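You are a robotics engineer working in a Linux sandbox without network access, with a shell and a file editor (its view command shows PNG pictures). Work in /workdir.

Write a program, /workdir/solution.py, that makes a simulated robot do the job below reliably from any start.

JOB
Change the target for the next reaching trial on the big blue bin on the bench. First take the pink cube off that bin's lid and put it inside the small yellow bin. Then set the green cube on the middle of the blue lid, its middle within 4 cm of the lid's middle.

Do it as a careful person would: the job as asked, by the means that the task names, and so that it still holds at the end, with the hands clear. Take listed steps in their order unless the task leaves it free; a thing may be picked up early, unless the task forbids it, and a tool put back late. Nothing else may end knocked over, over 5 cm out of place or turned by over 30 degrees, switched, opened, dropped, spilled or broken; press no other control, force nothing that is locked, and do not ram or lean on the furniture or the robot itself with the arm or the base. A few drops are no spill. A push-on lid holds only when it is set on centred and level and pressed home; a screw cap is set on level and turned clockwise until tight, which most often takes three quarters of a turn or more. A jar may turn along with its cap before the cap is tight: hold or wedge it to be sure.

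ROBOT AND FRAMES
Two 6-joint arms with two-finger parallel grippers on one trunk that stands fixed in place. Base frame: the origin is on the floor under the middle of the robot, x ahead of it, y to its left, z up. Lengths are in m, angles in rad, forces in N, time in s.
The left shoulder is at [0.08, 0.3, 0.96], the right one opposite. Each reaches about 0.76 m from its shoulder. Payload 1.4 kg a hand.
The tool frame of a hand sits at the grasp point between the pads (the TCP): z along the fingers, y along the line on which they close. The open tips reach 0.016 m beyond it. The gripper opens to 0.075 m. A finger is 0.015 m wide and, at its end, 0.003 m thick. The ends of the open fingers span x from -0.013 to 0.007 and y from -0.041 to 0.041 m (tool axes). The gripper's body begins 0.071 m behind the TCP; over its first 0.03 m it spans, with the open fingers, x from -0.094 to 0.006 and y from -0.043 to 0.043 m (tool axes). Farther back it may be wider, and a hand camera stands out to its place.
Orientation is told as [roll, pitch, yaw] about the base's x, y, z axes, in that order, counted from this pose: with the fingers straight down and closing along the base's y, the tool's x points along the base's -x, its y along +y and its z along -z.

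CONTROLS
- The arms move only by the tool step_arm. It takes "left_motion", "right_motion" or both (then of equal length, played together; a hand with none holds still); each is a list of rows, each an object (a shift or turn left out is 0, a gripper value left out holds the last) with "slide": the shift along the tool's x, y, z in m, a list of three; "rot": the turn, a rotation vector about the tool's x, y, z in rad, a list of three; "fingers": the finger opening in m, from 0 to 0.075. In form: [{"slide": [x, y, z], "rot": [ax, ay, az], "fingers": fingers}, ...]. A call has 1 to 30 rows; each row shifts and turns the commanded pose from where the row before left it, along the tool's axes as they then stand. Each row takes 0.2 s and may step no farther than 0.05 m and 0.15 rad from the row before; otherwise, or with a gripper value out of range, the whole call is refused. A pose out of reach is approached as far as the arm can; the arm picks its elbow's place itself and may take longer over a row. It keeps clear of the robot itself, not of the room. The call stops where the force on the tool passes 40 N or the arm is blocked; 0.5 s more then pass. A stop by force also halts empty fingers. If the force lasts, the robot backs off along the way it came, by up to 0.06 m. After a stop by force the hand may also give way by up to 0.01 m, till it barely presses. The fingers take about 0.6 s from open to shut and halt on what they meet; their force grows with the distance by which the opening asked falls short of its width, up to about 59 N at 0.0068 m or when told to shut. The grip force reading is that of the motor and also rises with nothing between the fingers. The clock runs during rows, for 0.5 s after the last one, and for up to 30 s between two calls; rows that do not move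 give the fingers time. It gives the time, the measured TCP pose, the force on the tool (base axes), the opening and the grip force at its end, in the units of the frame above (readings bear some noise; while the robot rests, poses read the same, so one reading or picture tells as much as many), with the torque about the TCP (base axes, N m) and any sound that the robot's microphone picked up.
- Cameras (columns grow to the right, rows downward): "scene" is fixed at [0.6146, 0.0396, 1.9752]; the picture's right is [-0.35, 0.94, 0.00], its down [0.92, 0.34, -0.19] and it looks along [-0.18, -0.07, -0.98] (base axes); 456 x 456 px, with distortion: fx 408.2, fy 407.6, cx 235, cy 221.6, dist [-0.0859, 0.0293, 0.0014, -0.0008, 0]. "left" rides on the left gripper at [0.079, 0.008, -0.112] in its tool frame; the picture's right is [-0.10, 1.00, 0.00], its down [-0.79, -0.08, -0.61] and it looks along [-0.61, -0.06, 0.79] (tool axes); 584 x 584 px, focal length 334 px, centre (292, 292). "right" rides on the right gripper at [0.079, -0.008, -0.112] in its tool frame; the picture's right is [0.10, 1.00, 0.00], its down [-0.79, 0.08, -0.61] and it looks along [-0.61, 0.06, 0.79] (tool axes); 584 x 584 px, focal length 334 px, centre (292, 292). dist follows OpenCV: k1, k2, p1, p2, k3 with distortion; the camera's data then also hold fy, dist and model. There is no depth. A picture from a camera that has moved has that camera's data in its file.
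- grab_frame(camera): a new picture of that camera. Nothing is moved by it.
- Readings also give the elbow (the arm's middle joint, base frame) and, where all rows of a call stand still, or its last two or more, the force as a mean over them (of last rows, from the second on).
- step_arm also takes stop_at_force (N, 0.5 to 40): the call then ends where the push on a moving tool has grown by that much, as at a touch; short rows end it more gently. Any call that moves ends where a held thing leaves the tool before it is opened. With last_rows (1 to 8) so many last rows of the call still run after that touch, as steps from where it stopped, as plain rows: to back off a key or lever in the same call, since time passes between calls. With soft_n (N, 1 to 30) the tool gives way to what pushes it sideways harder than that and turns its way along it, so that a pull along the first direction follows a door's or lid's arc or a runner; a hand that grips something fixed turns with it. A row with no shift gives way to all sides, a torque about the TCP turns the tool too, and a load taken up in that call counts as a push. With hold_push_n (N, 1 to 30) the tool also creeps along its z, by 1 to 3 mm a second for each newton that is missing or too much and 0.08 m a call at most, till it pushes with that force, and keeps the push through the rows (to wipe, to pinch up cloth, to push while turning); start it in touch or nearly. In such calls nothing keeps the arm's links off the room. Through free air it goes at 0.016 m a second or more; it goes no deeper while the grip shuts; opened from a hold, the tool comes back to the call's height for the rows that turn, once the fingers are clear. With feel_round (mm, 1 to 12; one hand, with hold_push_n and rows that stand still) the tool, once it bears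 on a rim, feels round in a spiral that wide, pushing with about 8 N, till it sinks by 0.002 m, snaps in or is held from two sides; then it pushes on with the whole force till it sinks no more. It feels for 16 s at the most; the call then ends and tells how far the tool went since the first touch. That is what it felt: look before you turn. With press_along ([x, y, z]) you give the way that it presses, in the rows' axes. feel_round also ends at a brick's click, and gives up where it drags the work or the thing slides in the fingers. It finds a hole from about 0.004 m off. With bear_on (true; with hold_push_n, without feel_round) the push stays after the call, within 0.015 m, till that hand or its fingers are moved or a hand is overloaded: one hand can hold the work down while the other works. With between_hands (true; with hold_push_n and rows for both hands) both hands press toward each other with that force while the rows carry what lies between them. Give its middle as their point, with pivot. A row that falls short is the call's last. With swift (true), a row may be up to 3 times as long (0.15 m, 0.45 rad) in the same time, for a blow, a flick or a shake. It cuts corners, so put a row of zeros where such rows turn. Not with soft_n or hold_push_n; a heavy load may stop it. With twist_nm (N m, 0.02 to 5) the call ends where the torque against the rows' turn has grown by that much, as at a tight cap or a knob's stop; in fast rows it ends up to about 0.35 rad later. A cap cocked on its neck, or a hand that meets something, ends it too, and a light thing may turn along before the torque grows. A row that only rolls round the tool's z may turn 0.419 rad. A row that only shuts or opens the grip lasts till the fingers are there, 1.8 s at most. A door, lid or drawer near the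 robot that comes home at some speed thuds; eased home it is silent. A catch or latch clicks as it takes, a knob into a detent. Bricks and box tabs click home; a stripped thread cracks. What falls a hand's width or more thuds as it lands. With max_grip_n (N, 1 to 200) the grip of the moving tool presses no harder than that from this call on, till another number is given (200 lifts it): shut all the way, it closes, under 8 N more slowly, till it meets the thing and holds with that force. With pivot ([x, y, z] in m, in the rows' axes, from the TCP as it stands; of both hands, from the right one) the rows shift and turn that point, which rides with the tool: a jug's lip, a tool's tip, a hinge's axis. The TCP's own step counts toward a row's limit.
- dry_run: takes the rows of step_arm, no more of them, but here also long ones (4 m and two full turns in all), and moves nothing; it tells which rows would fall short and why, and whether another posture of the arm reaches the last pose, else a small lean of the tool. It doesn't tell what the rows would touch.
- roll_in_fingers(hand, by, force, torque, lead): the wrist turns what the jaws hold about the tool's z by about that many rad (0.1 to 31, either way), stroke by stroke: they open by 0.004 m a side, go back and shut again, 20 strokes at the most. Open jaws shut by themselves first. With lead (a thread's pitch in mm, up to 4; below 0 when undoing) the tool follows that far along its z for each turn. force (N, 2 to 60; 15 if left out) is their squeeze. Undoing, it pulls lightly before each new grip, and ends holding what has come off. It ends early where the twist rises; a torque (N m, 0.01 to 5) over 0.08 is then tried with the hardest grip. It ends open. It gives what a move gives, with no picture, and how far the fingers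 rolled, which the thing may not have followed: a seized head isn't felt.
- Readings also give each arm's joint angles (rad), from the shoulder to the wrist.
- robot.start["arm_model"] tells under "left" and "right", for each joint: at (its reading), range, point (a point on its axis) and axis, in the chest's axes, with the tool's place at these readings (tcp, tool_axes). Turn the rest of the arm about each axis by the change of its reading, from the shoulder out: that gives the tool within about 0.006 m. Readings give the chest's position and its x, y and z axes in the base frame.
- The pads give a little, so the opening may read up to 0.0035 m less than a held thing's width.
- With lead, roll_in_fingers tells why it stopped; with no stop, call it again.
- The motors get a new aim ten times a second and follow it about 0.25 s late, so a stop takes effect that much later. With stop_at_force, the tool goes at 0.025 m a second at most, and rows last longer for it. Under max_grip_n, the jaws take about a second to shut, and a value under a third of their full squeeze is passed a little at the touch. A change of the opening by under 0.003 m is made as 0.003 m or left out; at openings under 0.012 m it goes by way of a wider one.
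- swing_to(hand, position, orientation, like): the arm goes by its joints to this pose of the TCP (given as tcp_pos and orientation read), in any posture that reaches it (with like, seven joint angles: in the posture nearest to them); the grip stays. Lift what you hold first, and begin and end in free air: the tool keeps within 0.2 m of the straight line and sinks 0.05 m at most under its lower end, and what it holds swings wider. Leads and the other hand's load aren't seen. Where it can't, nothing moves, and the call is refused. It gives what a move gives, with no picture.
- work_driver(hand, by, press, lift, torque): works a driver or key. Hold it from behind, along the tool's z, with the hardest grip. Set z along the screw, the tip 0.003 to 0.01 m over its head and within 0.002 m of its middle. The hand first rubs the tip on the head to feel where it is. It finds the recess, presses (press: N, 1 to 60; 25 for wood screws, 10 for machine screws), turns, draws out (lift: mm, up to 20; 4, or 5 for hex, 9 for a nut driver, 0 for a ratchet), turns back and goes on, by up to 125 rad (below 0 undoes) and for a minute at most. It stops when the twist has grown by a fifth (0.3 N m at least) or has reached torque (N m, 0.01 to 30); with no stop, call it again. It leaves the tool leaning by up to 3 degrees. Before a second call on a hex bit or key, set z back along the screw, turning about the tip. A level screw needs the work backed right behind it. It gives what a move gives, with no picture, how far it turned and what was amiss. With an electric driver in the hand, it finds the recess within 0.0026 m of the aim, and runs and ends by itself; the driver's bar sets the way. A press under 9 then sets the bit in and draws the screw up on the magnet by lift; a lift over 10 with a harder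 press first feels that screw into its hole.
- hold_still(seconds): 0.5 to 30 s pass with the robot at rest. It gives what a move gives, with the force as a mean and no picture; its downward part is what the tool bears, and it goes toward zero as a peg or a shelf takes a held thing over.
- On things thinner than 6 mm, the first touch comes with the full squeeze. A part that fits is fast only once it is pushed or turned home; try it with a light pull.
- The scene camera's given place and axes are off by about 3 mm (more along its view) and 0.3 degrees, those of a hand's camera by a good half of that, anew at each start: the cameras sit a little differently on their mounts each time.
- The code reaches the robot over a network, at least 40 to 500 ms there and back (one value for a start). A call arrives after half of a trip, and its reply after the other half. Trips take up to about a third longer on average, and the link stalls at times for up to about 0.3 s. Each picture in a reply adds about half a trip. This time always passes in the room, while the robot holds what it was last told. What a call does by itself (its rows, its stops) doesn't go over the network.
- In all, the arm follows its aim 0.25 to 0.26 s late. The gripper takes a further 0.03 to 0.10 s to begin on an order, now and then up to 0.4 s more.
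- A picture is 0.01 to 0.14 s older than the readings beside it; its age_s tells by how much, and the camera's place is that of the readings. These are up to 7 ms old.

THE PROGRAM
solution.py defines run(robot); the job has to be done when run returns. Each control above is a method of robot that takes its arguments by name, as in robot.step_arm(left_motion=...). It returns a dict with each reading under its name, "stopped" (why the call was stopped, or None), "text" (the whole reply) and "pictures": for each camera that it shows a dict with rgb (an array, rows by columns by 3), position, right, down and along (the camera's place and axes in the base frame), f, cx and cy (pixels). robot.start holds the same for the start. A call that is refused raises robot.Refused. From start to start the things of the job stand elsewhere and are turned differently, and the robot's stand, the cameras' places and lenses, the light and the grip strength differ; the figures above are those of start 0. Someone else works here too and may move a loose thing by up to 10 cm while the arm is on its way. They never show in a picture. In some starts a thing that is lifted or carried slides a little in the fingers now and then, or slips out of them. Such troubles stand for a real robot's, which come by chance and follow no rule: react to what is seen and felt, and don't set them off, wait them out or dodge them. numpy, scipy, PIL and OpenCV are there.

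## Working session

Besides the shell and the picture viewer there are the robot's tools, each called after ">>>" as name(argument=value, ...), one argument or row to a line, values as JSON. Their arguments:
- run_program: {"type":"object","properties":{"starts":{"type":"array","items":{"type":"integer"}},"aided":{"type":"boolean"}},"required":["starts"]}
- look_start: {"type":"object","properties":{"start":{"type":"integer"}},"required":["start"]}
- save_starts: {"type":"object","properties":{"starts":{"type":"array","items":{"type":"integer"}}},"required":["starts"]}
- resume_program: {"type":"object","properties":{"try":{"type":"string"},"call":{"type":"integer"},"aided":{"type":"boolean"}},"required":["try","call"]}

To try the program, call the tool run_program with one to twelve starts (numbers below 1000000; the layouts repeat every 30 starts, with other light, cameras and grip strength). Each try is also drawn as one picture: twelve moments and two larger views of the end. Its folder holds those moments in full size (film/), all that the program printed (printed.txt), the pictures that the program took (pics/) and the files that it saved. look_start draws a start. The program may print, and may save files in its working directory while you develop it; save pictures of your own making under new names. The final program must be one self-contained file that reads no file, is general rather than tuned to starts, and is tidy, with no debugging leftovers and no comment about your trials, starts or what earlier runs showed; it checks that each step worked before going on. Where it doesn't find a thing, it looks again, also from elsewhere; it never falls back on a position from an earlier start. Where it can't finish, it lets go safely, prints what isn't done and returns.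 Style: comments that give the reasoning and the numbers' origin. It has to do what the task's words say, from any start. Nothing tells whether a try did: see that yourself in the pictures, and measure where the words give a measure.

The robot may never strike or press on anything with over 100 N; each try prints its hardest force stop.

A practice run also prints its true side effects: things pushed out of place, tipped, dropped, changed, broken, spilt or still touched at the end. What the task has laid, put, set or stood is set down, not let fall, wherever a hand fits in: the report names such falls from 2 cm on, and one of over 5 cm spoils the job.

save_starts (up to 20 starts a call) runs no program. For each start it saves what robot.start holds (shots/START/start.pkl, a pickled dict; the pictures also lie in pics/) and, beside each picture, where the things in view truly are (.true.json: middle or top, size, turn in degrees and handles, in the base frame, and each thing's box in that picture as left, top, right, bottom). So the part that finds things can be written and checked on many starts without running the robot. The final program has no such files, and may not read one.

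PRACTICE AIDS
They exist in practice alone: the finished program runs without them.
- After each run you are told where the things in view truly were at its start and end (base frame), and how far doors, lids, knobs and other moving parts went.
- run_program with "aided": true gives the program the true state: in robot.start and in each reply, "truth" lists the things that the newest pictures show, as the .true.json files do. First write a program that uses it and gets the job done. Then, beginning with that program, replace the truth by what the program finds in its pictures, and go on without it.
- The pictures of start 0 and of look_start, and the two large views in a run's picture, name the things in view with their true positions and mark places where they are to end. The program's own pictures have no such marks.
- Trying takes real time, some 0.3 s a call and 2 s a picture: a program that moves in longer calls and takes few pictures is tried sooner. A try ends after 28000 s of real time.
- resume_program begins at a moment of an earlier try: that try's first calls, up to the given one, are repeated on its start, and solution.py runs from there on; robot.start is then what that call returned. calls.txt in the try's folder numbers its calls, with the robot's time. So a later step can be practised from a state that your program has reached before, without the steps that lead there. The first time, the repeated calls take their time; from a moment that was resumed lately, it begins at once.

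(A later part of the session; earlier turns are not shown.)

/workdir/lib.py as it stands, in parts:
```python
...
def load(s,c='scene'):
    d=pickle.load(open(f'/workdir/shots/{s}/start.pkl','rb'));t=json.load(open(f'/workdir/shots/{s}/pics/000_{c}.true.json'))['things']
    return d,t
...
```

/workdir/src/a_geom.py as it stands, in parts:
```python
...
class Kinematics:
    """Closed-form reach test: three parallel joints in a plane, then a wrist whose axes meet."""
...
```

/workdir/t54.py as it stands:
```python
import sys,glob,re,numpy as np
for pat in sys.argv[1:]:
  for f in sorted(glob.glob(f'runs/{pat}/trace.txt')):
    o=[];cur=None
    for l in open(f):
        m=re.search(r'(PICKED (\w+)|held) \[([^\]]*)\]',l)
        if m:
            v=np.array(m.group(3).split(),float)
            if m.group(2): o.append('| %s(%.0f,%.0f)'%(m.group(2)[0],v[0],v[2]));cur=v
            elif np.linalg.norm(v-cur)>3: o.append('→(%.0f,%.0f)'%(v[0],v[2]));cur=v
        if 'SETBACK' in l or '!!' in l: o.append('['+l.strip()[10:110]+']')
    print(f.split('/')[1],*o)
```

>>> run_program(
  starts=[100001,234562,345673,456784,567895,678906,789017,890128,901239,12340,54321,77777],
)

```text
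start 100001: the program ran to its end; ended at 135 s after 51 calls; force stops 0; side effects: none; picture: runs/018_start100001/film.png
truly, at the start (base frame, m): cube middle [0.55, 0.02, 1.054], turned 0.0 degrees; cube bin middle [0.546, 0.287, 0.822], turned 73.0 degrees; cube middle [0.52, -0.2, 1.054], turned 0.0 degrees; rover bin lid panel top [0.61, -0.142, 1.035], turned 0.0 degrees; cube middle [0.48, 0.275, 0.779], turned 173.0 degrees; cube middle [0.497, 0.333, 0.779], turned -176.0 degrees; cube middle [0.537, 0.258, 0.779], turned 151.0 degrees
truly, at the end (base frame, m): cube middle [0.603, 0.271, 0.779], turned -26.0 degrees; cube bin middle [0.546, 0.287, 0.822], turned 73.0 degrees; cube middle [0.604, -0.159, 1.05], turned 24.0 degrees; rover bin lid panel top [0.61, -0.142, 1.035], turned 0.0 degrees; cube middle [0.497, 0.333, 0.779], turned -176.0 degrees; cube middle [0.48, 0.275, 0.779], turned 173.0 degrees
Done: the pink cube is in the yellow bin and the green one on the middle of the lid.

start 234562: the program ran to its end; ended at 161 s after 68 calls; force stops 0; side effects: none; picture: runs/018_start234562/film.png
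truly, at the start (base frame, m): cube middle [0.5, -0.03, 1.054], turned 0.0 degrees; cube bin middle [0.512, 0.243, 0.822], turned 95.0 degrees; cube middle [0.47, -0.25, 1.054], turned 0.0 degrees; rover bin lid panel top [0.56, -0.192, 1.035], turned 0.0 degrees; cube middle [0.449, 0.267, 0.779], turned -154.0 degrees; cube middle [0.455, 0.207, 0.779], turned -165.0 degrees; cube middle [0.515, 0.213, 0.779], turned 173.0 degrees; rover bin lid middle [0.56, -0.2, 1.049], turned 0.0 degrees; rover bin middle [0.56, -0.2, 0.91], turned 0.0 degrees
truly, at the end (base frame, m): cube middle [0.575, 0.247, 0.779], turned 86.0 degrees; cube bin middle [0.512, 0.243, 0.822], turned 96.0 degrees; cube middle [0.562, -0.21, 1.05], turned 15.0 degrees; rover bin lid panel top [0.56, -0.192, 1.035], turned 0.0 degrees; rover bin lid middle [0.56, -0.2, 1.049], turned 0.0 degrees; cube middle [0.449, 0.267, 0.779], turned -153.0 degrees; rover bin middle [0.56, -0.2, 0.91], turned 0.0 degrees
Done: the pink cube is in the yellow bin and the green one on the middle of the lid.

start 345673: the program ran to its end; ended at 149 s after 57 calls; force stops 0; side effects: none; picture: runs/018_start345673/film.png
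truly, at the start (base frame, m): cube middle [0.6, -0.03, 1.054], turned 0.0 degrees; cube bin middle [0.592, 0.29, 0.822], turned 117.0 degrees; cube middle [0.57, -0.25, 1.054], turned 0.0 degrees; rover bin lid panel top [0.66, -0.192, 1.035], turned 0.0 degrees; cube middle [0.525, 0.289, 0.779], turned -132.0 degrees; cube middle [0.553, 0.236, 0.779], turned -143.0 degrees; cube middle [0.606, 0.263, 0.779], turned -165.0 degrees; rover bin middle [0.66, -0.2, 0.91], turned 0.0 degrees; rover bin lid middle [0.66, -0.2, 1.049], turned 0.0 degrees
truly, at the end (base frame, m): cube middle [0.645, 0.318, 0.779], turned 16.0 degrees; cube bin middle [0.592, 0.29, 0.822], turned 117.0 degrees; cube middle [0.65, -0.21, 1.05], turned 25.0 degrees; rover bin lid panel top [0.66, -0.192, 1.035], turned 0.0 degrees; cube middle [0.525, 0.289, 0.779], turned -132.0 degrees
Done: the pink cube is in the yellow bin and the green one on the middle of the lid.

start 456784: the program ran to its end; ended at 109 s after 45 calls; force stops 0; side effects: none; picture: runs/018_start456784/film.png
truly, at the start (base frame, m): cube middle [0.5, 0.02, 1.054], turned 0.0 degrees; cube bin middle [0.485, 0.331, 0.822], turned 98.0 degrees; cube middle [0.47, -0.2, 1.054], turned 0.0 degrees; rover bin lid panel top [0.56, -0.142, 1.035], turned 0.0 degrees; cube middle [0.43, 0.293, 0.779], turned -162.0 degrees; cube middle [0.421, 0.352, 0.779], turned -151.0 degrees; cube middle [0.489, 0.301, 0.779], turned 176.0 degrees; rover bin lid middle [0.56, -0.15, 1.049], turned 0.0 degrees
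truly, at the end (base frame, m): cube middle [0.547, 0.341, 0.779], turned -2.0 degrees; cube bin middle [0.485, 0.331, 0.822], turned 98.0 degrees; cube middle [0.559, -0.15, 1.05], turned 15.0 degrees; rover bin lid panel top [0.56, -0.142, 1.035], turned 0.0 degrees; cube middle [0.421, 0.352, 0.779], turned -151.0 degrees; cube middle [0.43, 0.293, 0.779], turned -162.0 degrees; rover bin lid middle [0.56, -0.15, 1.049], turned 0.0 degrees; cube middle [0.489, 0.301, 0.779], turned 176.0 degrees
Done: the pink cube is in the yellow bin and the green one on the middle of the lid.

start 567895: the program ran to its end; ended at 159 s after 61 calls; force stops 0; side effects: none; picture: runs/018_start567895/film.png
truly, at the start (base frame, m): cube middle [0.6, -0.08, 1.054], turned 0.0 degrees; cube bin middle [0.592, 0.262, 0.822], turned 104.0 degrees; cube middle [0.57, -0.3, 1.054], turned 0.0 degrees; rover bin lid panel top [0.66, -0.242, 1.035], turned 0.0 degrees; cube middle [0.527, 0.277, 0.779], turned -145.0 degrees; cube middle [0.541, 0.218, 0.779], turned -156.0 degrees; cube middle [0.599, 0.233, 0.779], turned -178.0 degrees; rover bin middle [0.66, -0.25, 0.91], turned 0.0 degrees; rover bin lid middle [0.66, -0.25, 1.049], turned 0.0 degrees
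truly, at the end (base frame, m): cube middle [0.648, 0.275, 0.779], turned 2.0 degrees; cube bin middle [0.592, 0.262, 0.822], turned 104.0 degrees; cube middle [0.658, -0.249, 1.05], turned 19.0 degrees; rover bin lid panel top [0.66, -0.242, 1.035], turned 0.0 degrees; rover bin lid middle [0.66, -0.25, 1.049], turned 0.0 degrees
Done: the pink cube is in the yellow bin and the green one on the middle of the lid.

start 678906: the program ran to its end; ended at 100 s after 22 calls; force stops 0; side effects: none; picture: runs/018_start678906/film.png
truly, at the start (base frame, m): cube middle [0.6, -0.03, 1.054], turned 0.0 degrees; cube bin middle [0.602, 0.239, 0.822], turned 87.0 degrees; cube middle [0.57, -0.25, 1.054], turned 0.0 degrees; rover bin lid panel top [0.66, -0.192, 1.035], turned 0.0 degrees; cube middle [0.544, 0.272, 0.779], turned -162.0 degrees; cube middle [0.54, 0.212, 0.779], turned -173.0 degrees; cube middle [0.6, 0.209, 0.779], turned 165.0 degrees; rover bin middle [0.66, -0.2, 0.91], turned 0.0 degrees; rover bin lid middle [0.66, -0.2, 1.049], turned 0.0 degrees
truly, at the end (base frame, m): cube middle [0.6, -0.03, 1.054], turned 0.0 degrees; cube bin middle [0.602, 0.239, 0.822], turned 87.0 degrees; cube middle [0.57, -0.25, 1.054], turned 0.0 degrees; rover bin lid panel top [0.66, -0.192, 1.035], turned 0.0 degrees
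The right arm can't reach the pink cube.
No arm reaches the pink cube.
No arm reaches the pink cube.
No arm reaches the pink cube.
No arm reaches the pink cube.
No arm reaches the pink cube.
No arm reaches the pink cube.
No arm reaches the pink cube.
No arm reaches the pink cube.
No arm reaches the pink cube.
No arm reaches the pink cube.
No arm reaches the pink cube.
No arm reaches the pink cube.
No arm reaches the pink cube.
Not done: putting the pink cube into the yellow bin; setting the green cube on the lid's middle

start 789017: the program ran to its end; ended at 231 s after 97 calls; force stops 0; side effects: none; picture: runs/018_start789017/film.png
truly, at the start (base frame, m): cube middle [0.55, -0.08, 1.054], turned 0.0 degrees; cube bin middle [0.543, 0.289, 0.822], turned 80.0 degrees; cube middle [0.52, -0.3, 1.054], turned 0.0 degrees; rover bin lid panel top [0.61, -0.242, 1.035], turned 0.0 degrees; cube middle [0.479, 0.27, 0.779], turned -180.0 degrees; cube middle [0.489, 0.329, 0.779], turned -169.0 degrees; cube middle [0.538, 0.259, 0.779], turned 158.0 degrees; rover bin lid middle [0.61, -0.25, 1.049], turned 0.0 degrees
truly, at the end (base frame, m): cube middle [0.605, 0.281, 0.779], turned 72.0 degrees; cube bin middle [0.543, 0.289, 0.822], turned 80.0 degrees; cube middle [0.607, -0.256, 1.05], turned 5.0 degrees; rover bin lid panel top [0.61, -0.242, 1.035], turned 0.0 degrees; rover bin lid middle [0.61, -0.25, 1.049], turned 0.0 degrees; cube middle [0.489, 0.329, 0.779], turned -169.0 degrees; cube middle [0.479, 0.27, 0.779], turned -180.0 degrees
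The place for the pink cube doesn't stay where it is seen.
Done: the pink cube is in the yellow bin and the green one on the middle of the lid.

start 890128: the program ran to its end; ended at 162 s after 69 calls; force stops 0; side effects: none; picture: runs/018_start890128/film.png
truly, at the start (base frame, m): cube middle [0.55, -0.03, 1.054], turned 0.0 degrees; cube bin middle [0.528, 0.276, 0.822], turned 117.0 degrees; cube middle [0.52, -0.25, 1.054], turned 0.0 degrees; rover bin lid panel top [0.61, -0.192, 1.035], turned 0.0 degrees; cube middle [0.461, 0.275, 0.779], turned -132.0 degrees; cube middle [0.488, 0.222, 0.779], turned -143.0 degrees; cube middle [0.542, 0.249, 0.779], turned -165.0 degrees
truly, at the end (base frame, m): cube middle [0.585, 0.306, 0.779], turned 115.0 degrees; cube bin middle [0.528, 0.276, 0.822], turned 117.0 degrees; cube middle [0.597, -0.205, 1.05], turned 8.0 degrees; rover bin lid panel top [0.61, -0.192, 1.035], turned 0.0 degrees; cube middle [0.461, 0.275, 0.779], turned -132.0 degrees; rover bin lid middle [0.61, -0.2, 1.049], turned 0.0 degrees
Done: the pink cube is in the yellow bin and the green one on the middle of the lid.

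start 901239: the program ran to its end; ended at 157 s after 61 calls; force stops 0; side effects: none; picture: runs/018_start901239/film.png
truly, at the start (base frame, m): cube middle [0.55, -0.08, 1.054], turned 0.0 degrees; cube bin middle [0.545, 0.331, 0.822], turned 109.0 degrees; cube middle [0.52, -0.3, 1.054], turned 0.0 degrees; rover bin lid panel top [0.61, -0.242, 1.035], turned 0.0 degrees; cube middle [0.478, 0.339, 0.779], turned -140.0 degrees; cube middle [0.498, 0.283, 0.779], turned -151.0 degrees; cube middle [0.555, 0.303, 0.779], turned -173.0 degrees; rover bin lid middle [0.61, -0.25, 1.049], turned 0.0 degrees
truly, at the end (base frame, m): cube middle [0.607, 0.353, 0.779], turned 99.0 degrees; cube bin middle [0.545, 0.331, 0.822], turned 110.0 degrees; cube middle [0.609, -0.255, 1.05], turned -5.0 degrees; rover bin lid panel top [0.61, -0.242, 1.035], turned 0.0 degrees; rover bin lid middle [0.61, -0.25, 1.049], turned 0.0 degrees; cube middle [0.478, 0.339, 0.779], turned -140.0 degrees; cube middle [0.498, 0.283, 0.779], turned -151.0 degrees
Done: the pink cube is in the yellow bin and the green one on the middle of the lid.

start 12340: the program ran to its end; ended at 174 s after 62 calls; force stops 0; side effects: none; picture: runs/018_start12340/film.png
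truly, at the start (base frame, m): cube middle [0.55, -0.03, 1.054], turned 0.0 degrees; cube bin middle [0.54, 0.352, 0.822], turned 101.0 degrees; cube middle [0.52, -0.25, 1.054], turned 0.0 degrees; rover bin lid panel top [0.61, -0.192, 1.035], turned 0.0 degrees; cube middle [0.487, 0.311, 0.779], turned -159.0 degrees; cube middle [0.475, 0.369, 0.779], turned -148.0 degrees; cube middle [0.546, 0.323, 0.779], turned 179.0 degrees
truly, at the end (base frame, m): cube middle [0.606, 0.364, 0.779], turned 100.0 degrees; cube bin middle [0.54, 0.352, 0.822], turned 101.0 degrees; cube middle [0.606, -0.205, 1.05], turned 10.0 degrees; rover bin lid panel top [0.61, -0.192, 1.035], turned 0.0 degrees; cube middle [0.475, 0.369, 0.779], turned -148.0 degrees; rover bin lid middle [0.61, -0.2, 1.049], turned 0.0 degrees; cube middle [0.487, 0.311, 0.779], turned -159.0 degrees
Done: the pink cube is in the yellow bin and the green one on the middle of the lid.

start 54321: the program ran to its end; ended at 132 s after 48 calls; force stops 0; side effects: none; picture: runs/018_start54321/film.png
truly, at the start (base frame, m): cube middle [0.55, 0.02, 1.054], turned 0.0 degrees; cube bin middle [0.552, 0.284, 0.822], turned 84.0 degrees; cube middle [0.52, -0.2, 1.054], turned 0.0 degrees; rover bin lid panel top [0.61, -0.142, 1.035], turned 0.0 degrees; cube middle [0.495, 0.32, 0.779], turned -165.0 degrees; cube middle [0.549, 0.254, 0.779], turned 162.0 degrees
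truly, at the end (base frame, m): cube middle [0.592, 0.272, 0.779], turned -23.0 degrees; cube bin middle [0.552, 0.284, 0.822], turned 84.0 degrees; cube middle [0.602, -0.157, 1.05], turned 17.0 degrees; rover bin lid panel top [0.61, -0.142, 1.035], turned 0.0 degrees; cube middle [0.495, 0.32, 0.779], turned -165.0 degrees
Done: the pink cube is in the yellow bin and the green one on the middle of the lid.

start 77777: the program ran to its end; ended at 150 s after 63 calls; force stops 0; side effects: none; picture: runs/018_start77777/film.png
truly, at the start (base frame, m): cube middle [0.55, -0.08, 1.054], turned 0.0 degrees; cube bin middle [0.543, 0.289, 0.822], turned 80.0 degrees; cube middle [0.52, -0.3, 1.054], turned 0.0 degrees; rover bin lid panel top [0.61, -0.242, 1.035], turned 0.0 degrees; cube middle [0.479, 0.27, 0.779], turned -180.0 degrees; cube middle [0.489, 0.329, 0.779], turned -169.0 degrees; cube middle [0.538, 0.259, 0.779], turned 158.0 degrees; rover bin lid middle [0.61, -0.25, 1.049], turned 0.0 degrees
truly, at the end (base frame, m): cube middle [0.607, 0.281, 0.779], turned 71.0 degrees; cube bin middle [0.543, 0.289, 0.822], turned 80.0 degrees; cube middle [0.604, -0.262, 1.05], turned 20.0 degrees; rover bin lid panel top [0.61, -0.242, 1.035], turned 0.0 degrees; rover bin lid middle [0.61, -0.25, 1.049], turned 0.0 degrees; cube middle [0.489, 0.329, 0.779], turned -169.0 degrees; rover bin middle [0.61, -0.25, 0.91], turned 0.0 degrees
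Done: the pink cube is in the yellow bin and the green one on the middle of the lid.
```

```bash
cd /workdir; cut -c1-190 runs/018_start678906/trace.txt | head -30; echo ======; cut -c1-190 runs/018_start789017/trace.txt | sed -n 45,125p; python t54.py '018_*'
```

```text
   0.0 #0 mode {}
   0.0 #0 scene True ([656.0, -197.0], 0) ([600.0, 241.0], -3)
   5.5 #1 left go [270 450 1120 h30 d60] err [ 1.8  0.8 -3.5] [0.3 0.6] F [ 1.4 -0.8 -1.8] op 75.0 sl 17
  11.0 #2 right go [293 -300 885 h0 d89] [284 -336 944 h-7 d82] [270 -450 1120 h-30 d60] err [ 0.2  0.2 -0.9] [-0.1 -0.2] F [-0.5  2.4 -3.7] op 75.0 sl 17
  11.0 #3 PIC 0 scene
  11.0 #3 scene True ([656.0, -197.0], -180) ([600.0, 241.0], -3)
  11.0 #3 located pink [ 598.5  -24.5 1053.5] 
  11.0 #3 CHOOSE pink right cost 32.3 [587 -24 1073 h-5 d32] relay (array([ 536.1,   -7. , 1038. ,    0. ]), -15)
  17.5 #4 right fingers 0.066 -> 66.0 0.0
  25.8 #6 right go [477 -140 1167 h-11 d24] [550 -40 1167 h-5 d12] [581 -23 1142 h-5 d12] err [-3.3 -0.9 -0.2] [-0.1  0.4] F [-5.6 -3.4 -2.6] op 66.0 sl 46
  25.8 #7 PIC 1 right
  25.8 #7    fit 1.00/162 0.87/105 [-5.7  2.2 -0.1] [  1.8   0.4 -15. ]
  25.8 #7    learn [-5.7  2.2 -0.1] [  1.8   0.4 -15. ] => [-5.7  2.2 -0.1] [  1.8   0.4 -15. ]
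  25.8 #7    cube pink True [ 593.6  -26.4 1053.7] -180 in tool [67.4  6.2 31.8] 
  25.8 #7 pick SETBACK The right arm can't reach the pink cube.
  35.2 #9 right go [548 -40 1127 h-5 d14] [374 -281 1123 h-20 d42] [270 -450 1120 h-30 d60] err [ 0.2 -0.6 -1.4] [-0.3 -0. ] F [-0.4  1.8 -3.8] op 66.0 sl 7
  35.2 #10 PIC 2 scene
  35.2 #10 scene True ([656.0, -197.0], 0) ([600.0, 241.0], -3)
  35.2 #10 located pink [ 598.4  -24.3 1053.5] 
  35.2 #10 choose SETBACK No arm reaches the pink cube.
  35.2 #11 PIC 3 scene
  35.2 #11 scene True ([656.0, -197.0], -180) ([600.0, 241.0], -3)
  35.2 #11 located pink [ 598.5  -24.5 1053.5] 
  35.2 #11 choose SETBACK No arm reaches the pink cube.
  35.2 #12 PIC 4 scene
  35.2 #12 scene True ([656.0, -197.0], -180) ([600.0, 241.0], -3)
  35.2 #12 located pink [ 598.5  -24.5 1053.5] 
  35.2 #12 choose SETBACK No arm reaches the pink cube.
  35.2 #13 PIC 5 scene
  35.2 #13 scene True ([656.0, -197.0], -180) ([600.0, 241.0], -3)
======
  55.8 #23 located pink [ 484.4  -25.8 1053.5] 
  55.8 #23 CHOOSE pink left cost 0.9 [479 -19 1061 h-50 d50] relay None
  60.9 #24 left fingers 0.066 -> 66.0 0.1
  68.9 #26 left go [405 124 1116 h-30 d52] [450 15 1114 h-50 d50] err [1.5 3.2 3.3] [ 0.6 -0.3] F [-5.4  4.  -5. ] op 66.0 sl 12
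  68.9 #27 PIC 7 left
  68.9 #27    fit 0.92/87 1.00/98 [2.9 2.3 0.2] [  0.    4.  -15.5]
  68.9 #27    learn [2.9 2.3 0.2] [  0.    4.  -15.5] => [2.9 2.3 0.2] [  0.    4.  -15.5]
  68.9 #27    cube pink True [ 484.3  -34.8 1054.2] 38 in tool [-23.5 -13.1  77. ] 
  72.3 #28 left go [453 16 1106 h-49 d51] [457 -3 1120 h-50 d44] err [ 2.5  2.1 -6.4] [0.1 1.2] F [ 4.5 -2.   2.6] op 66.0 sl 23
  73.9 #29 left go [469 -16 1089 h-50 d47] err [0.3 1.7 4.6] [-0.1 -0.6] F [-1.9  2.3 -2.4] op 66.0 sl 21
  73.9 #30 PIC 8 left
  73.9 #30    fit 1.00/82 1.00/68 [ 0.1  0.2 -0.2] [-0.3  1.   0.4]
  73.9 #30    learn [ 0.1  0.2 -0.2] [-0.3  1.   0.4] => [3.  2.5 0.1] [ -0.3   5.  -15.1]
  73.9 #30    cube pink True [ 485.2  -38.  1054.4] 39 in tool [ 6.1 -2.9 49.1] 
  76.8 #31 left go [481 -33 1059 h-50 d50] err [-0.6  1.3  0.7] [ 0.1 -0.1] F [-6.   4.7 -4.2] op 66.0 sl 14
  76.8 #32 PIC 9 left
  76.8 #32    fit 0.99/95 1.00/74 [ 0.2  0.  -0.4] [-0.7  0.6  1.3]
  76.8 #32    learn [ 0.2  0.  -0.4] [-0.7  0.6  1.3] => [ 3.2  2.5 -0.4] [ -1.    5.6 -13.8]
  76.8 #32    cube pink True [ 485.7  -40.  1054.6] 39 in tool [-4.1 -1.1 12. ] 
  81.0 #33 left fingers 0.0 -> 30.6 14.8
  83.5 #34 left go [457 -3 1120 h-50 d44] err [ 0.6 -3.9 -9. ] [-0.   1.1] F [ 1.  -2.3 -0.2] op 30.6 sl 25
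  83.5 #34 PICKED pink [-4.1 -0.  12. ]
  89.3 #35 left go [451 106 1136 h-37 d50] [467 203 1136 h-23 d55] [511 297 1030 h-10 d60] err [-2.8 -1.2  4.4] [-0.8 -0.4] F [ 0.5 -0.5  0.9] op 30.6 sl 51
  89.3 #36 PIC 10 left
  89.3 #36    held [ 4.9  0.  12.6]
  89.3 #36    fit 1.00/198 [-2.1  1.2  0. ] [-0.4 -0.6  5.6]
  89.3 #36    learn [-2.1  1.2  0. ] [-0.4 -0.6  5.6] => [ 1.1  3.7 -0.4] [-1.4  5.1 -8.2]
  89.3 #36    box True [545.  298.6  -0. ] -10 7
  94.5 #37 left go [552 292 938 h-5 d66] err [-2.7  0.2  1.9] [-0.1 -0. ] F [-6.1  0.4 -1.5] op 30.6 sl 59
  94.5 #38 PIC 11 left
  94.5 #38    held [ 5.8  0.  11.4]
  94.5 #38    fit 1.00/182 [-0.3  0.1  0. ] [-0.1  0.4  3.2]
  94.5 #38    learn [-0.3  0.1  0. ] [-0.1  0.4  3.2] => [ 0.8  3.8 -0.4] [-1.5  5.4 -5. ]
  94.5 #38    box True [545.9 294.3  -0. ] -11 15
  97.9 #39 left go [592 284 945 h-5 d64] err [1.2 1.8 2.7] [-0.2 -0.7] F [-7.9  0.7 -2.5] op 30.6 sl 31
  97.9 #40 PIC 12 left
  97.9 #40    held [ 4.9  0.  12.8]
  97.9 #40    fit 1.00/163 [-0.6  0.  -0. ] [-0.   0.1 -1.2]
  97.9 #40    learn [-0.6  0.  -0. ] [-0.   0.1 -1.2] => [ 0.2  3.9 -0.5] [-1.6  5.6 -6.2]
  97.9 #40    box True [546.3 292.9  -0. ] -11 15
 101.8 #41 left go [569 286 941 h-5 d65] [553 286 938 h-5 d66] err [-0.2  1.2 -6.6] [-0.  1.] F [ 5.6  0.4 -0.4] op 30.6 sl 59
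 101.8 #42 PIC 13 left
 101.8 #42    held [ 5.8  0.  11.9]
 101.8 #42    fit 1.00/183 [-0.2  0.2 -0. ] [0.  0.  0.2]
 101.8 #42    learn [-0.2  0.2 -0. ] [0.  0.  0.2] => [-0.   4.1 -0.5] [-1.5  5.6 -6. ]
 101.8 #42    box True [545.8 292.6  -0. ] -11 23
 105.3 #43 left go [592 283 945 h-5 d64] err [0.4 1.9 4.2] [-0.1 -0.4] F [-6.6  0.  -2.8] op 30.6 sl 31
 105.3 #44 PIC 14 left
 105.3 #44    held [ 5.5  0.  12.4]
 105.3 #44    fit 1.00/162 [-0.1 -0.1 -0. ] [-0.   0.  -0.4]
 105.3 #44    learn [-0.1 -0.1 -0. ] [-0.   0.  -0.4] => [-0.1  4.  -0.5] [-1.5  5.6 -6.4]
 105.3 #44    box True [546.2 292.5  -0. ] -11 23
 108.7 #45 left go [554 286 938 h-5 d66] err [-0.7  1.5 -5.5] [0.  0.7] F [5.4 0.8 0.2] op 30.6 sl 59
 108.7 #46 PIC 15 left
 108.7 #46    held [ 5.1  0.  11.9]
 108.7 #46    fit 1.00/183 [-0.   0.1 -0. ] [ 0.  -0.1  0.4]
 108.7 #46    learn [-0.   0.1 -0. ] [ 0.  -0.1  0.4] => [-0.1  4.1 -0.5] [-1.5  5.5 -6. ]
 108.7 #46    box True [545.9 293.3  -0. ] -10 31
 108.7 #46 place SETBACK The place for the pink cube doesn't stay where it is seen.
 116.2 #47 left go [450 80 1121 h-31 d53] [425 10 1121 h-40 d48] [448 -8 1121 h-40 d48] err [-0.1  2.7  2.4] [ 0.4 -0.7] F [-4.1  4.2 -5.7] op 30.6 sl 15
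 116.2 #48 PIC 16 left
 116.2 #48    held [ 7.5  0.  17.2]
 116.2 #48    fit 0.96/79 [ 4.  -0.9  0.3] [ 0.3  0.4 -1.7]
 116.2 #48    learn [ 4.  -0.9  0.3] [ 0.3  0.4 -1.7] => [ 3.9  3.2 -0. ] [-1.2  5.9 -7.7]
 118.8 #49 left go [472 -29 1094 h-40 d48] err [-3.4  2.9  4.5] [-0.2 -0.2] F [-3.4  2.4 -0.7] op 30.6 sl 18
 118.8 #50 PIC 17 left
 118.8 #50    held [ 6.6  0.  18.3]
 121.2 #51 left go [481 -36 1073 h-40 d50] err [ 0.  -0.6  7.6] [ 0. -1.] F [-3.6  2.6  0.6] op 30.6 sl 15
 122.6 #52 left go [481 -36 1073 h-40 d50] err [ 1.4 -1.4  6.9] [ 0.  -1.4] F [-0.5  0.7  3.7] op 30.6 sl 15
 124.0 #53 left fingers 0.048 -> 47.6 0.1
 126.4 #54 left go [455 -14 1133 h-40 d44] err [ 1.8 -2.  -6. ] [0.  0.6] F [ 4.  -5.   3.3] op 47.6 sl 23
 126.4 #54 PLACED
 134.8 #56 left go [317 333 1122 h13 d56] [270 450 1120 h30 d60] err [-0.   0.6 -1.2] [-0.1 -0.1] F [-1.1 -2.6 -3.6] op 47.6 sl 15
 134.8 #57 PIC 18 scene
 134.8 #57 scene True ([605.0, -247.0], 180) ([540.0, 292.0], -10)
 134.8 #57 located pink [ 488.9  -31.7 1053.5] 
 134.8 #57 CHOOSE pink left cost 0.7 [483 -26 1061 h-40 d52] relay None
 140.4 #58 left fingers 0.066 -> 65.6 0.2
 148.5 #60 left go [404 115 1116 h-23 d54] [448 3 1115 h-40 d52] err [-0.1  4.8  2.2] [ 0.6 -0.7] F [-3.1  3.8 -1.9] op 65.6 sl 14
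 148.5 #61 PIC 19 left
 148.5 #61    fit 0.97/103 1.00/64 [-0.9 -0.7  0.1] [ 0.7  2.2 -7.6]
018_start100001 | p(-2,13) →(2,12) →(3,8) →(1,11) | g(-3,10) →(-6,13)
018_start12340 | p(-3,14) →(-1,11) | p(-1,5) →(4,-2) →(6,-7) →(4,-2) | g(1,9) →(-2,8)
018_start234562 | p(-5,10) →(-5,6) | p(1,7) →(6,0) →(10,-8) →(6,1) | g(3,11) →(-0,11)
018_start345673 | p(-1,21) | p(-4,7) →(-3,4) | g(0,9) →(-5,12)
018_start456784 | p(-0,13) →(-6,10) →(-3,4) →(-4,8) →(-6,12) | g(-0,12)
018_start54321 | p(-3,16) →(-9,26) | g(-1,11)
018_start567895 | p(-3,18) | p(-2,7) →(-1,4) | g(1,8)
018_start678906 [ck SETBACK The right arm can't reach the pink cube.] [hoose SETBACK No arm reaches the pink cube.] [hoose SETBACK No arm reaches the pink cube.] [hoose SETBACK No arm reaches the pink cube.] [hoose SETBACK No arm reaches the pink cube.] [hoose SETBACK No arm reaches the pink cube.] [hoose SETBACK No arm reaches the pink cube.] [hoose SETBACK No arm reaches the pink cube.] [hoose SETBACK No arm reaches the pink cube.] [hoose SETBACK No arm reaches the pink cube.] [hoose SETBACK No arm reaches the pink cube.] [hoose SETBACK No arm reaches the pink cube.] [hoose SETBACK No arm reaches the pink cube.] [hoose SETBACK No arm reaches the pink cube.]
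018_start77777 | p(-1,11) →(-0,7) | p(2,8) →(7,0) | g(-4,7) →(-5,10)
018_start789017 | p(4,12) →(6,9) | p(-4,12) →(5,13) [place SETBACK The place for the pink cube doesn't stay where it is seen.] →(8,17) | p(-4,12) →(1,11) | g(2,9)
018_start890128 | p(-2,15) →(0,3) | p(-1,10) →(2,1) | g(-2,8) →(-5,10)
018_start901239 | p(-2,12) →(1,8) | p(-2,10) →(4,4) | g(3,10)
```

```bash
cd /workdir; cat src/a_geom.py; cat lib.py t49.py
```

```text
"""Put the pink cube from the blue bin's lid into the yellow bin, then the green cube on the lid's middle.

The job runs in rounds. Each begins with both hands parked and a picture from the fixed camera, and
makes the one move that this picture calls for. So every move is checked by the next round, and a
cube that was moved or has slipped is simply fetched from where it now is.

The hands truly lie up to 6 degrees and some millimetres off their readings. Before a cube is taken
or set down, the hand's own camera therefore measures that error, by fitting the known shapes of
bins and cube to their outlines. Poses are chosen with a model of the arm's reach and of the hand's
shape, because the lid is high and near the end of the reach. Where no one arm reaches both the cube
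and its place, the other arm first brings it to a corner of the lid that both reach.
"""
import itertools
from dataclasses import dataclass, field

import cv2
import numpy as np
from scipy.optimize import least_squares
from scipy.spatial import cKDTree
from scipy.spatial.transform import Rotation

# Measured sizes of the things and heights over the floor, in m. Their places come from the pictures.
CUBE = 0.031
BENCH_Z = 0.760
LID_Z, RIM_Z = 1.038, 1.065           # the lid's sunken face and its rim
COLLAR_Z = 1.0                        # the lower edge of the blue bin's collar, just under the lid
LID_HALF, LID_CORNER = np.array([0.201, 0.300]), 0.060
BOX_HALF = np.array([0.117, 0.075])   # "box" is the yellow bin; its +x end is the low one
BOX_FLOOR_Z, BOX_LIP_Z, BOX_TOP_Z = 0.764, 0.832, 0.887

UP = np.array([0.0, 0.0, 1.0])
CORNERS = np.array(list(itertools.product([-1.0, 1.0], repeat=3)))


# ---------------------------------------------------------------- geometry

def turn(vector):
    return Rotation.from_rotvec(vector).as_matrix()


def rotvec(R):
    return Rotation.from_matrix(R).as_rotvec()


def wrap(angle, period=2 * np.pi):
    return (angle + period / 2) % period - period / 2


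def tool_axes(heading, dip):
    """Fingers pointing `dip` below level toward `heading`, closing level."""
    heading, dip = np.broadcast_arrays(heading, dip)
    z = np.stack([np.cos(dip) * np.cos(heading), np.cos(dip) * np.sin(heading), -np.sin(dip)], -1)
    y = np.stack([-np.sin(heading), np.cos(heading), np.zeros_like(heading)], -1)
    return np.stack([np.cross(y, z), y, z], -1)


def heading_dip(R):
    return np.arctan2(-R[0, 1], R[1, 1]), np.arctan2(-R[2, 2], -R[2, 0])


@dataclass
class Thing:
    """A place and a turn about the vertical, in the base frame."""
    pos: np.ndarray
    yaw: float

    def to_base(self, points):
        return np.asarray(points) @ turn(self.yaw * UP).T + self.pos

    def to_local(self, points):
        return (np.asarray(points) - self.pos) @ turn(self.yaw * UP)


def block_distance(p, low, high):
    """Distance of points from a block; like all distances here, negative inside."""
    d = np.maximum(np.asarray(low) - p, p - np.asarray(high))
    return np.linalg.norm(np.maximum(d, 0), axis=-1) + np.minimum(d.max(-1), 0)


def corner_distance(a, b):
    """Distance from a square corner, given the distances from its two faces."""
    return np.hypot(np.maximum(a, 0), np.maximum(b, 0)) + np.minimum(np.maximum(a, b), 0)


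def beyond_lid_edge(local):
    d = np.abs(local[..., :2]) - (LID_HALF - LID_CORNER)
    return corner_distance(d[..., 0], d[..., 1]) - LID_CORNER


def lid_distance(lid, points):
    p = lid.to_local(points)
    out, z = beyond_lid_edge(p), p[..., 2]
    under = COLLAR_Z - z
    top = corner_distance(out, np.maximum(z - LID_Z, under))
    # The rim is 22 mm wide on top and slopes 18 mm inward on its way down.
    slope = -0.83 * (out + 0.022) + 0.555 * (z - RIM_Z)
    rim = corner_distance(np.maximum(out, slope), np.maximum(z - RIM_Z, under))
    # The tub stands back by 2 cm under the collar and by 4 cm at its foot.
    tub = corner_distance(out + 0.02 + 0.08 * np.maximum(under, 0), z - LID_Z)
    latches = block_distance(np.abs(p), [0, 0.29, COLLAR_Z], [0.07, 0.32, 1.06])
    return np.minimum.reduce([top, rim, tub, latches])


def box_distance(box, points):
    p = box.to_local(points)
    p[..., 1] = np.abs(p[..., 1])
    x, y = BOX_HALF
    side, end = 0.008, 0.016  # the walls, with their posts and stacking ledge
    return np.minimum.reduce([
        block_distance(p, [-x, y - side, 0], [x, y, BOX_TOP_Z]),
        block_distance(p, [-x, -y, 0], [-x + end, y, BOX_TOP_Z]),
        block_distance(p, [x - end, -y, 0], [x, y, BOX_LIP_Z]),
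        block_distance(p, [-x, -y, 0], [x, y, BOX_FLOOR_Z])])


def hand_balls(opening):
    """The hand as balls (x, y, z, radius) in the tool frame; the four at the tips come first.

    Fingers and body follow the robot's description, the wrist and the camera's stalk its pictures.
    """
    y = opening / 2
    tips = [(x, side * (y + 0.002), 0.013, 0.003) for side in (-1, 1) for x in (0.003, -0.009)]
    fingers = [(x, side * (y + out), z, radius) for side in (-1, 1) for x, out, z, radius
               in [(-0.002, 0.004, -0.02, 0.008), (-0.004, 0.005, -0.045, 0.010), (-0.04, 0.005, -0.045, 0.010)]]
    body = [(x, side * max(0.033, y + 0.006), z, 0.012)
            for side in (-1, 1) for x in (-0.005, -0.045, -0.083) for z in (-0.08, -0.095)]
    body += [(x, 0, -0.083, 0.012) for x in (-0.005, -0.083)]
    wrist = [(-0.045, 0, z, 0.035) for z in (-0.12, -0.16, -0.20)] + [(-0.105, 0, -0.166, 0.04)]
    stalk = [(x, 0, -0.122, 0.006) for x in (0.01, 0.03, 0.045, 0.06, 0.07)]
    return np.array(tips + fingers + body + wrist + stalk)


class Kinematics:
    """Closed-form reach test: three parallel joints in a plane, then a wrist whose axes meet."""

    def __init__(self, start, side):
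        model = start["arm_model"][side]
        chest = np.array(start["chest position"])
        point = np.array(model["point"]) + chest
        tcp, axes = np.array(model["tcp"]) + chest, np.array(model["tool_axes"]).T
        roll_axis = np.array(model["axis"][6])
        wrist = point[6] + roll_axis * ((point[5] - point[6]) @ roll_axis)
        self.foot = np.r_[point[0, :2], point[1, 2]]
        self.offset = np.linalg.norm(point[1] - self.foot)
        self.upper = np.linalg.norm(point[3] - point[1])
        self.fore = np.linalg.norm(point[4] - point[3])
        self.link = np.linalg.norm(wrist - point[4])
        self.wrist = axes.T @ (wrist - tcp)
        joints = [1, 3, 4, 5, 6]
        travel = np.array(model["range"])[joints] - np.array(model["at"])[joints, None]
        self.limits = travel + self.solve(tcp, axes)[0][:, None]
        # Wrist yaw and roll reach equally far both ways, whatever their sign in the model.
        self.limits[3:] = np.diff(travel[3:]) * [-0.5, 0.5]

    def solve(self, p, R):
        """Joint angles, the stretch that is left (m), and the two ends of the forearm."""
        wrist = p + R @ self.wrist - self.foot
        out = wrist * [1, 1, 0]
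        out = out / np.linalg.norm(out, axis=-1, keepdims=True)
        x, y, z = R[..., 0], R[..., 1], R[..., 2]
        pitch = np.arctan2(-z[..., 2], (z * out).sum(-1))
        r = (wrist * out).sum(-1) - self.link * np.cos(pitch) - self.offset
        h = wrist[..., 2] + self.link * np.sin(pitch)
        span = np.hypot(r, h)
        bend = np.arccos(np.clip((span**2 - self.upper**2 - self.fore**2) / (2 * self.upper * self.fore), -1, 1))
        rise = np.arctan2(h, r) + np.arctan2(self.fore * np.sin(bend), self.upper + self.fore * np.cos(bend))
        across = np.sin(pitch)[..., None] * out + np.cos(pitch)[..., None] * UP
        angles = np.stack([-rise, bend, pitch + rise - bend,
                           np.arcsin(np.clip((z * np.cross(UP, out)).sum(-1), -1, 1)),
                           np.arctan2((y * across).sum(-1), -(x * across).sum(-1))], -1)

        def in_plane(r, h):
            return self.foot + (self.offset + r)[..., None] * out + h[..., None] * UP
        return (angles, self.upper + self.fore - span,
                in_plane(self.upper * np.cos(rise), self.upper * np.sin(rise)), in_plane(r, h))

    def slack(self, p, R):
        """How far (m) the pose lies inside the reach; a joint's range counts at 0.1 m a radian."""
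        angles, stretch = self.solve(p, R)[:2]
        inside = np.minimum(angles - self.limits[:, 0], self.limits[:, 1] - angles)
        return np.minimum(stretch, 0.1 * inside.min(-1))
import pickle,json,glob,time,sys
exec(open('/workdir/src/a_geom.py').read()+open('/workdir/src/b_see.py').read()+open('/workdir/src/c_move.py').read()+open('/workdir/src/d_job.py').read())
from PIL import Image
def load(s,c='scene'):
    d=pickle.load(open(f'/workdir/shots/{s}/start.pkl','rb'));t=json.load(open(f'/workdir/shots/{s}/pics/000_{c}.true.json'))['things']
    return d,t
def truth(t):
    cu=[x for x in t if x['name']=='cube'];pn=[x for x in t if x['name']=='rover bin lid panel'][0]['top'];b=[x for x in t if x['name']=='cube bin'][0]
    return Thing(np.array([pn[0],pn[1]-.008,0]),0),Thing(np.r_[b['centre'][:2],0],np.radians(b['yaw']-90)),[Thing(np.array(c['centre'])-[0,0,.0005],np.radians(c['yaw'])) for c in cu]
def mont(ims,n,f='/tmp/a.png'):
    ims=[np.clip(i,0,255).astype(np.uint8) for i in ims]
    while len(ims)%n: ims.append(np.zeros_like(ims[0]))
    Image.fromarray(np.vstack([np.hstack(ims[i:i+n]) for i in range(0,len(ims),n)])).save(f)
def draw(im,mask,col):
    cv2.drawContours(im,cv2.findContours(mask,cv2.RETR_EXTERNAL,cv2.CHAIN_APPROX_NONE)[0],-1,col,1)
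np.set_printoptions(precision=1,suppress=True,linewidth=200)
def pose(r,side):
    return np.array(r[side+'_tcp_pos']),Rotation.from_euler('xyz',r[side+'_orientation']).as_matrix()@np.diag([-1.,1,-1])
class FakeRobot:
    def __init__(s,start): s.start=start
_S0={}
def replay(run,i):
    """(job, arm, view) as they stood when picture i of a run was taken"""
    key=run
    if key not in _S0: _S0[key]=pickle.load(open(f'/workdir/runs/{run}/log.pkl','rb'))
    e=_S0[key][i];s=int(run.split('start')[1])
    d=pickle.load(open(f'/workdir/shots/{s if s<90 else s%30}/start.pkl','rb'))
    rb=FakeRobot(d);job=Job(rb);w=pickle.loads(e['world'])
    for k,v in w.items():
        if k in('lid','box'): v=v and Thing(**v)
        if k=='cubes': v={c:Thing(**x) for c,x in v.items()}
        setattr(job.world,k,v)
    arm=job.arms[e['cam']=='right'];arm.note(e['reading']);arm.twist,arm.shift=e['twist'],e['shift']
    arm.mount=arm.axes.T@(np.array(e['pic']['position'])-arm.tcp)
    arm.load=e['load'] and Load(**e['load'])
    rb.grab_frame=lambda camera:{'pictures':{camera:e['pic']}}
    return job,arm,e
def dots(im,view,dirs,col):
    for p in dirs*view.focal+view.centre: cv2.circle(im,(int(round(p[0])),int(round(p[1]))),1,col,-1)
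from lib import *
import collections
cnt=collections.defaultdict(list)
for s in range(30):
    T=truth(load(s)[1])[0];cnt[tuple(np.round(T.pos[:2],2))].append(s)
print({(float(k[0]),float(k[1])):v for k,v in cnt.items()})
d,t=load(1);T,Bx,_=truth(t)
for ly in (-.15,-.2,-.25):
  for dx in (0,.005,.01,.015,.02,.03):
    job=Job(FakeRobot(d));w=job.world;w.lid=Thing(np.array([.66,ly,0]),0.);w.box=Bx
    w.cubes={'pink':Thing(np.array([.6+dx,ly+.17,LID_Z+CUBE/2]),0.)}
    o=''
    for a in job.arms:
        p=plan_grip(a,'pink',w.cubes['pink'],STEEP)
        o+=' %s %.1f'%(a.side[0],p.cost)+('' if p.pose is None else ' h%.0f d%.0f off%s'%(*np.degrees(p.pose[3:]),axes_of(p.pose).T@(p.cube-p.pose[:3])*1e3))
    print(ly,dx,o)
```

>>> save_starts(
  starts=[678906,96,789017],
)

```text
shots/678906: start.pkl, pics/000_scene.true.json, pics/000_right.true.json, pics/000_left.true.json
shots/96: start.pkl, pics/000_scene.true.json, pics/000_right.true.json, pics/000_left.true.json
shots/789017: start.pkl, pics/000_scene.true.json, pics/000_right.true.json, pics/000_left.true.json
```

```bash
cd /workdir; cat > t55.py <<'E'
from lib import *
np.set_printoptions(precision=3)
for s in (6,96,678906,789017,1,7,13):
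    d,t=load(s)
    print(s,d['chest position'],np.array(d['chest axes']).ravel(),d['right_tcp_pos'],d['left_tcp_pos'])
    k=Kinematics(d,'right');print('   ',k.foot,k.offset,k.upper,k.fore,k.link,k.wrist,k.limits.ravel())
print([(s,load(s)[0]['chest position']) for s in range(30)])
E
python t55.py; grep -h CHOOSE runs/01[378]_*/trace.txt | grep "pink right" | cut -c1-120 | sort -k7 -n | tail -30
```

```text
6 [-0.0001, -0.0001, 0.9599] [1. 0. 0. 0. 1. 0. 0. 0. 1.] [0.3084, -0.3003, 0.8846] [0.3993, 0.2997, 0.8869]
    [ 0.06 -0.3   0.96] 0.020000000000000004 0.2639800560648475 0.2521870932462643 0.07403668813338828 [-0.044  0.    -0.166] [-3.107  0.489 -0.206  2.814 -1.296  1.776 -1.536  1.536 -2.059  2.059]
96 [-0.0, -0.0, 0.9599] [1. 0. 0. 0. 1. 0. 0. 0. 1.] [0.3081, -0.3005, 0.8846] [0.3987, 0.302, 0.8863]
    [ 0.06 -0.3   0.96] 0.020000249998437525 0.2639800560648475 0.252319856531348 0.07397490363240833 [-0.044 -0.    -0.166] [-3.107  0.489 -0.205  2.814 -1.296  1.776 -1.536  1.536 -2.059  2.059]
678906 [0.0001, -0.0, 0.9601] [1. 0. 0. 0. 1. 0. 0. 0. 1.] [0.3082, -0.3004, 0.8847] [0.3989, 0.3028, 0.886]
    [ 0.06 -0.3   0.96] 0.020000249998437525 0.2639800560648475 0.2523198565313479 0.0739710996842332 [-0.044 -0.    -0.166] [-3.107  0.488 -0.205  2.815 -1.296  1.776 -1.536  1.536 -2.059  2.059]
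789017 [-0.0, -0.0001, 0.9601] [1. 0. 0. 0. 1. 0. 0. 0. 1.] [0.2364, -0.4622, 1.0339] [0.3103, 0.3021, 1.0328]
    [ 0.06 -0.3   0.96] 0.020041955992367636 0.2639840525486341 0.2522044805311754 0.07409018422496919 [-0.044 -0.    -0.166] [-3.106  0.489 -0.206  2.814 -1.295  1.776 -1.536  1.536 -2.059  2.059]
1 [-0.0, -0.0001, 0.9602] [1. 0. 0. 0. 1. 0. 0. 0. 1.] [0.3062, -0.3027, 0.8846] [0.3986, 0.2981, 0.8851]
    [ 0.06 -0.3   0.96] 0.020000249998437525 0.2640213059584396 0.2522340183242538 0.0740188088814383 [-0.044 -0.    -0.166] [-3.107  0.489 -0.205  2.814 -1.296  1.776 -1.536  1.536 -2.059  2.059]
7 [-0.0, -0.0001, 0.9601] [1. 0. 0. 0. 1. 0. 0. 0. 1.] [0.3059, -0.3007, 0.8845] [0.3972, 0.3036, 0.885]
    [ 0.06 -0.3   0.96] 0.020000249998437525 0.2640213059584397 0.25232639576548466 0.07397688042077734 [-0.044  0.    -0.166] [-3.107  0.488 -0.205  2.814 -1.296  1.776 -1.536  1.536 -2.059  2.059]
13 [0.0001, 0.0, 0.96] [1. 0. 0. 0. 1. 0. 0. 0. 1.] [0.3058, -0.3005, 0.8847] [0.3993, 0.3011, 0.8855]
    [ 0.06 -0.3   0.96] 0.020000249998437525 0.2640074809546124 0.2522872569116403 0.07405424220544239 [-0.044  0.    -0.166] [-3.107  0.488 -0.205  2.814 -1.296  1.776 -1.536  1.536 -2.059  2.059]
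[(0, [0.0, -0.0, 0.9601]), (1, [-0.0, -0.0001, 0.9602]), (2, [0.0001, -0.0002, 0.96]), (3, [0.0, 0.0001, 0.9598]), (4, [-0.0001, 0.0, 0.96]), (5, [-0.0, -0.0001, 0.9601]), (6, [-0.0001, -0.0001, 0.9599]), (7, [-0.0, -0.0001, 0.9601]), (8, [0.0, 0.0001, 0.96]), (9, [0.0002, -0.0001, 0.96]), (10, [0.0002, -0.0001, 0.9601]), (11, [0.0, 0.0001, 0.9601]), (12, [-0.0001, -0.0, 0.9598]), (13, [0.0001, 0.0, 0.96]), (14, [0.0002, 0.0, 0.96]), (15, [-0.0002, 0.0, 0.96]), (16, [-0.0001, 0.0001, 0.96]), (17, [-0.0, 0.0002, 0.96]), (18, [-0.0, -0.0, 0.9598]), (19, [-0.0, 0.0001, 0.9599]), (20, [0.0, -0.0001, 0.9601]), (21, [-0.0, 0.0, 0.9599]), (22, [0.0002, -0.0, 0.9598]), (23, [0.0001, 0.0001, 0.9601]), (24, [0.0001, -0.0, 0.96]), (25, [0.0, -0.0001, 0.9599]), (26, [0.0001, 0.0, 0.96]), (27, [0.0, -0.0001, 0.96]), (28, [0.0, 0.0001, 0.96]), (29, [0.0, -0.0, 0.9599])]
   9.0 #3 CHOOSE pink right cost 0.6 [501 -78 1061 h0 d54] relay (array([ 442.7,  -30. , 1038. ,    0. ]), 40)
   8.9 #3 CHOOSE pink right cost 0.9 [493 -31 1061 h0 d50] relay (array([ 442.8,   16.5, 1038. ,    0. ]), 45)
   8.7 #3 CHOOSE pink right cost 1.0 [538 -76 1060 h0 d48] relay (array([ 485. ,  -27.3, 1038. ,    0. ]), 40)
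   8.7 #3 CHOOSE pink right cost 1.0 [538 -77 1060 h0 d48] relay (array([ 492.5,  -28.6, 1038. ,    0. ]), 50)
   8.7 #3 CHOOSE pink right cost 1.0 [539 -76 1060 h0 d48] relay (array([ 486.7,  -26.1, 1038. ,    0. ]), 40)
   8.7 #3 CHOOSE pink right cost 1.0 [543 -83 1060 h0 d48] relay (array([ 491.5,  -33.6, 1038. ,    0. ]), 45)
   9.2 #3 CHOOSE pink right cost 1.1 [544 -80 1060 h0 d48] relay (array([ 492.7,  -33.2, 1038. ,    0. ]), 40)
   9.1 #3 CHOOSE pink right cost 1.2 [544 -79 1060 h5 d48] relay (array([ 492.8,  -30.1, 1038. ,    0. ]), 45)
   9.4 #3 CHOOSE pink right cost 1.2 [544 -75 1060 h5 d48] relay (array([ 495.1,  -26.1, 1038. ,    0. ]), 50)
   9.6 #3 CHOOSE pink right cost 3.1 [541 -35 1060 h10 d46] relay (array([ 492.2,   12.8, 1038. ,    0. ]), 50)
   9.1 #3 CHOOSE pink right cost 3.4 [537 -32 1062 h10 d46] relay (array([ 487.8,   17.9, 1038. ,    0. ]), 40)
   8.8 #3 CHOOSE pink right cost 3.9 [541 -29 1062 h5 d44] relay (array([ 491. ,   21.2, 1038. ,    0. ]), 40)
   8.6 #3 CHOOSE pink right cost 4.0 [535 -24 1062 h10 d46] relay (array([ 485.9,   26.9, 1038. ,    0. ]), 50)
   8.7 #3 CHOOSE pink right cost 4.5 [545 -37 1062 h10 d46] relay (array([ 495.2,   12.7, 1038. ,    0. ]), 40)
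   9.1 #3 CHOOSE pink right cost 4.8 [544 -29 1062 h5 d44] relay (array([ 495.1,   21.8, 1038. ,    0. ]), 45)
  11.1 #3 CHOOSE pink right cost 6.1 [588 -77 1063 h0 d40] relay (array([ 544. ,  -57.5, 1038. ,    0. ]), -20)
  11.1 #3 CHOOSE pink right cost 6.9 [584 -28 1062 h5 d36] relay (array([ 540.6,   -7.7, 1038. ,    0. ]), -15)
  10.9 #3 CHOOSE pink right cost 7.5 [588 -26 1062 h5 d36] relay (array([ 546.1,   -7. , 1038. ,    0. ]), -15)
  10.9 #3 CHOOSE pink right cost 7.6 [587 -28 1061 h0 d34] relay (array([ 544.6,  -10. , 1038. ,    0. ]), -15)
  10.8 #3 CHOOSE pink right cost 8.0 [589 -30 1062 h5 d36] relay (array([ 544.7,  -10.9, 1038. ,    0. ]), -10)
  11.2 #3 CHOOSE pink right cost 8.3 [587 -27 1061 h0 d34] relay (array([ 543.5,   -8.6, 1038. ,    0. ]), -15)
  11.0 #3 CHOOSE pink right cost 8.4 [589 -29 1062 h5 d36] relay (array([ 545.8,   -9.7, 1038. ,    0. ]), -15)
  10.9 #3 CHOOSE pink right cost 8.7 [584 -30 1062 h0 d36] relay (array([ 539.4,   18.3, 1038. ,    0. ]), 40)
  11.3 #3 CHOOSE pink right cost 8.7 [578 -31 1062 h0 d36] relay (array([ 532.1,  -11.5, 1038. ,    0. ]), -15)
  11.2 #3 CHOOSE pink right cost 8.8 [581 -30 1062 h0 d36] relay (array([ 535.1,  -12.2, 1038. ,    0. ]), -15)
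  10.9 #3 CHOOSE pink right cost 8.9 [585 -28 1061 h0 d34] relay (array([ 541.9,   22. , 1038. ,    0. ]), 35)
  11.3 #3 CHOOSE pink right cost 8.9 [582 -29 1062 h0 d36] relay (array([ 536.4,   20.5, 1038. ,    0. ]), 40)
  10.7 #3 CHOOSE pink right cost 9.3 [578 -31 1062 h0 d36] relay (array([ 532.7,   17.7, 1038. ,    0. ]), 40)
  10.7 #3 CHOOSE pink right cost 9.5 [585 -31 1061 h0 d34] relay (array([ 539.9,  -12.4, 1038. ,    0. ]), -15)
  11.0 #3 CHOOSE pink right cost 32.3 [587 -24 1073 h-5 d32] relay (array([ 536.1,   -7. , 1038. ,    0. ]), -15)
```

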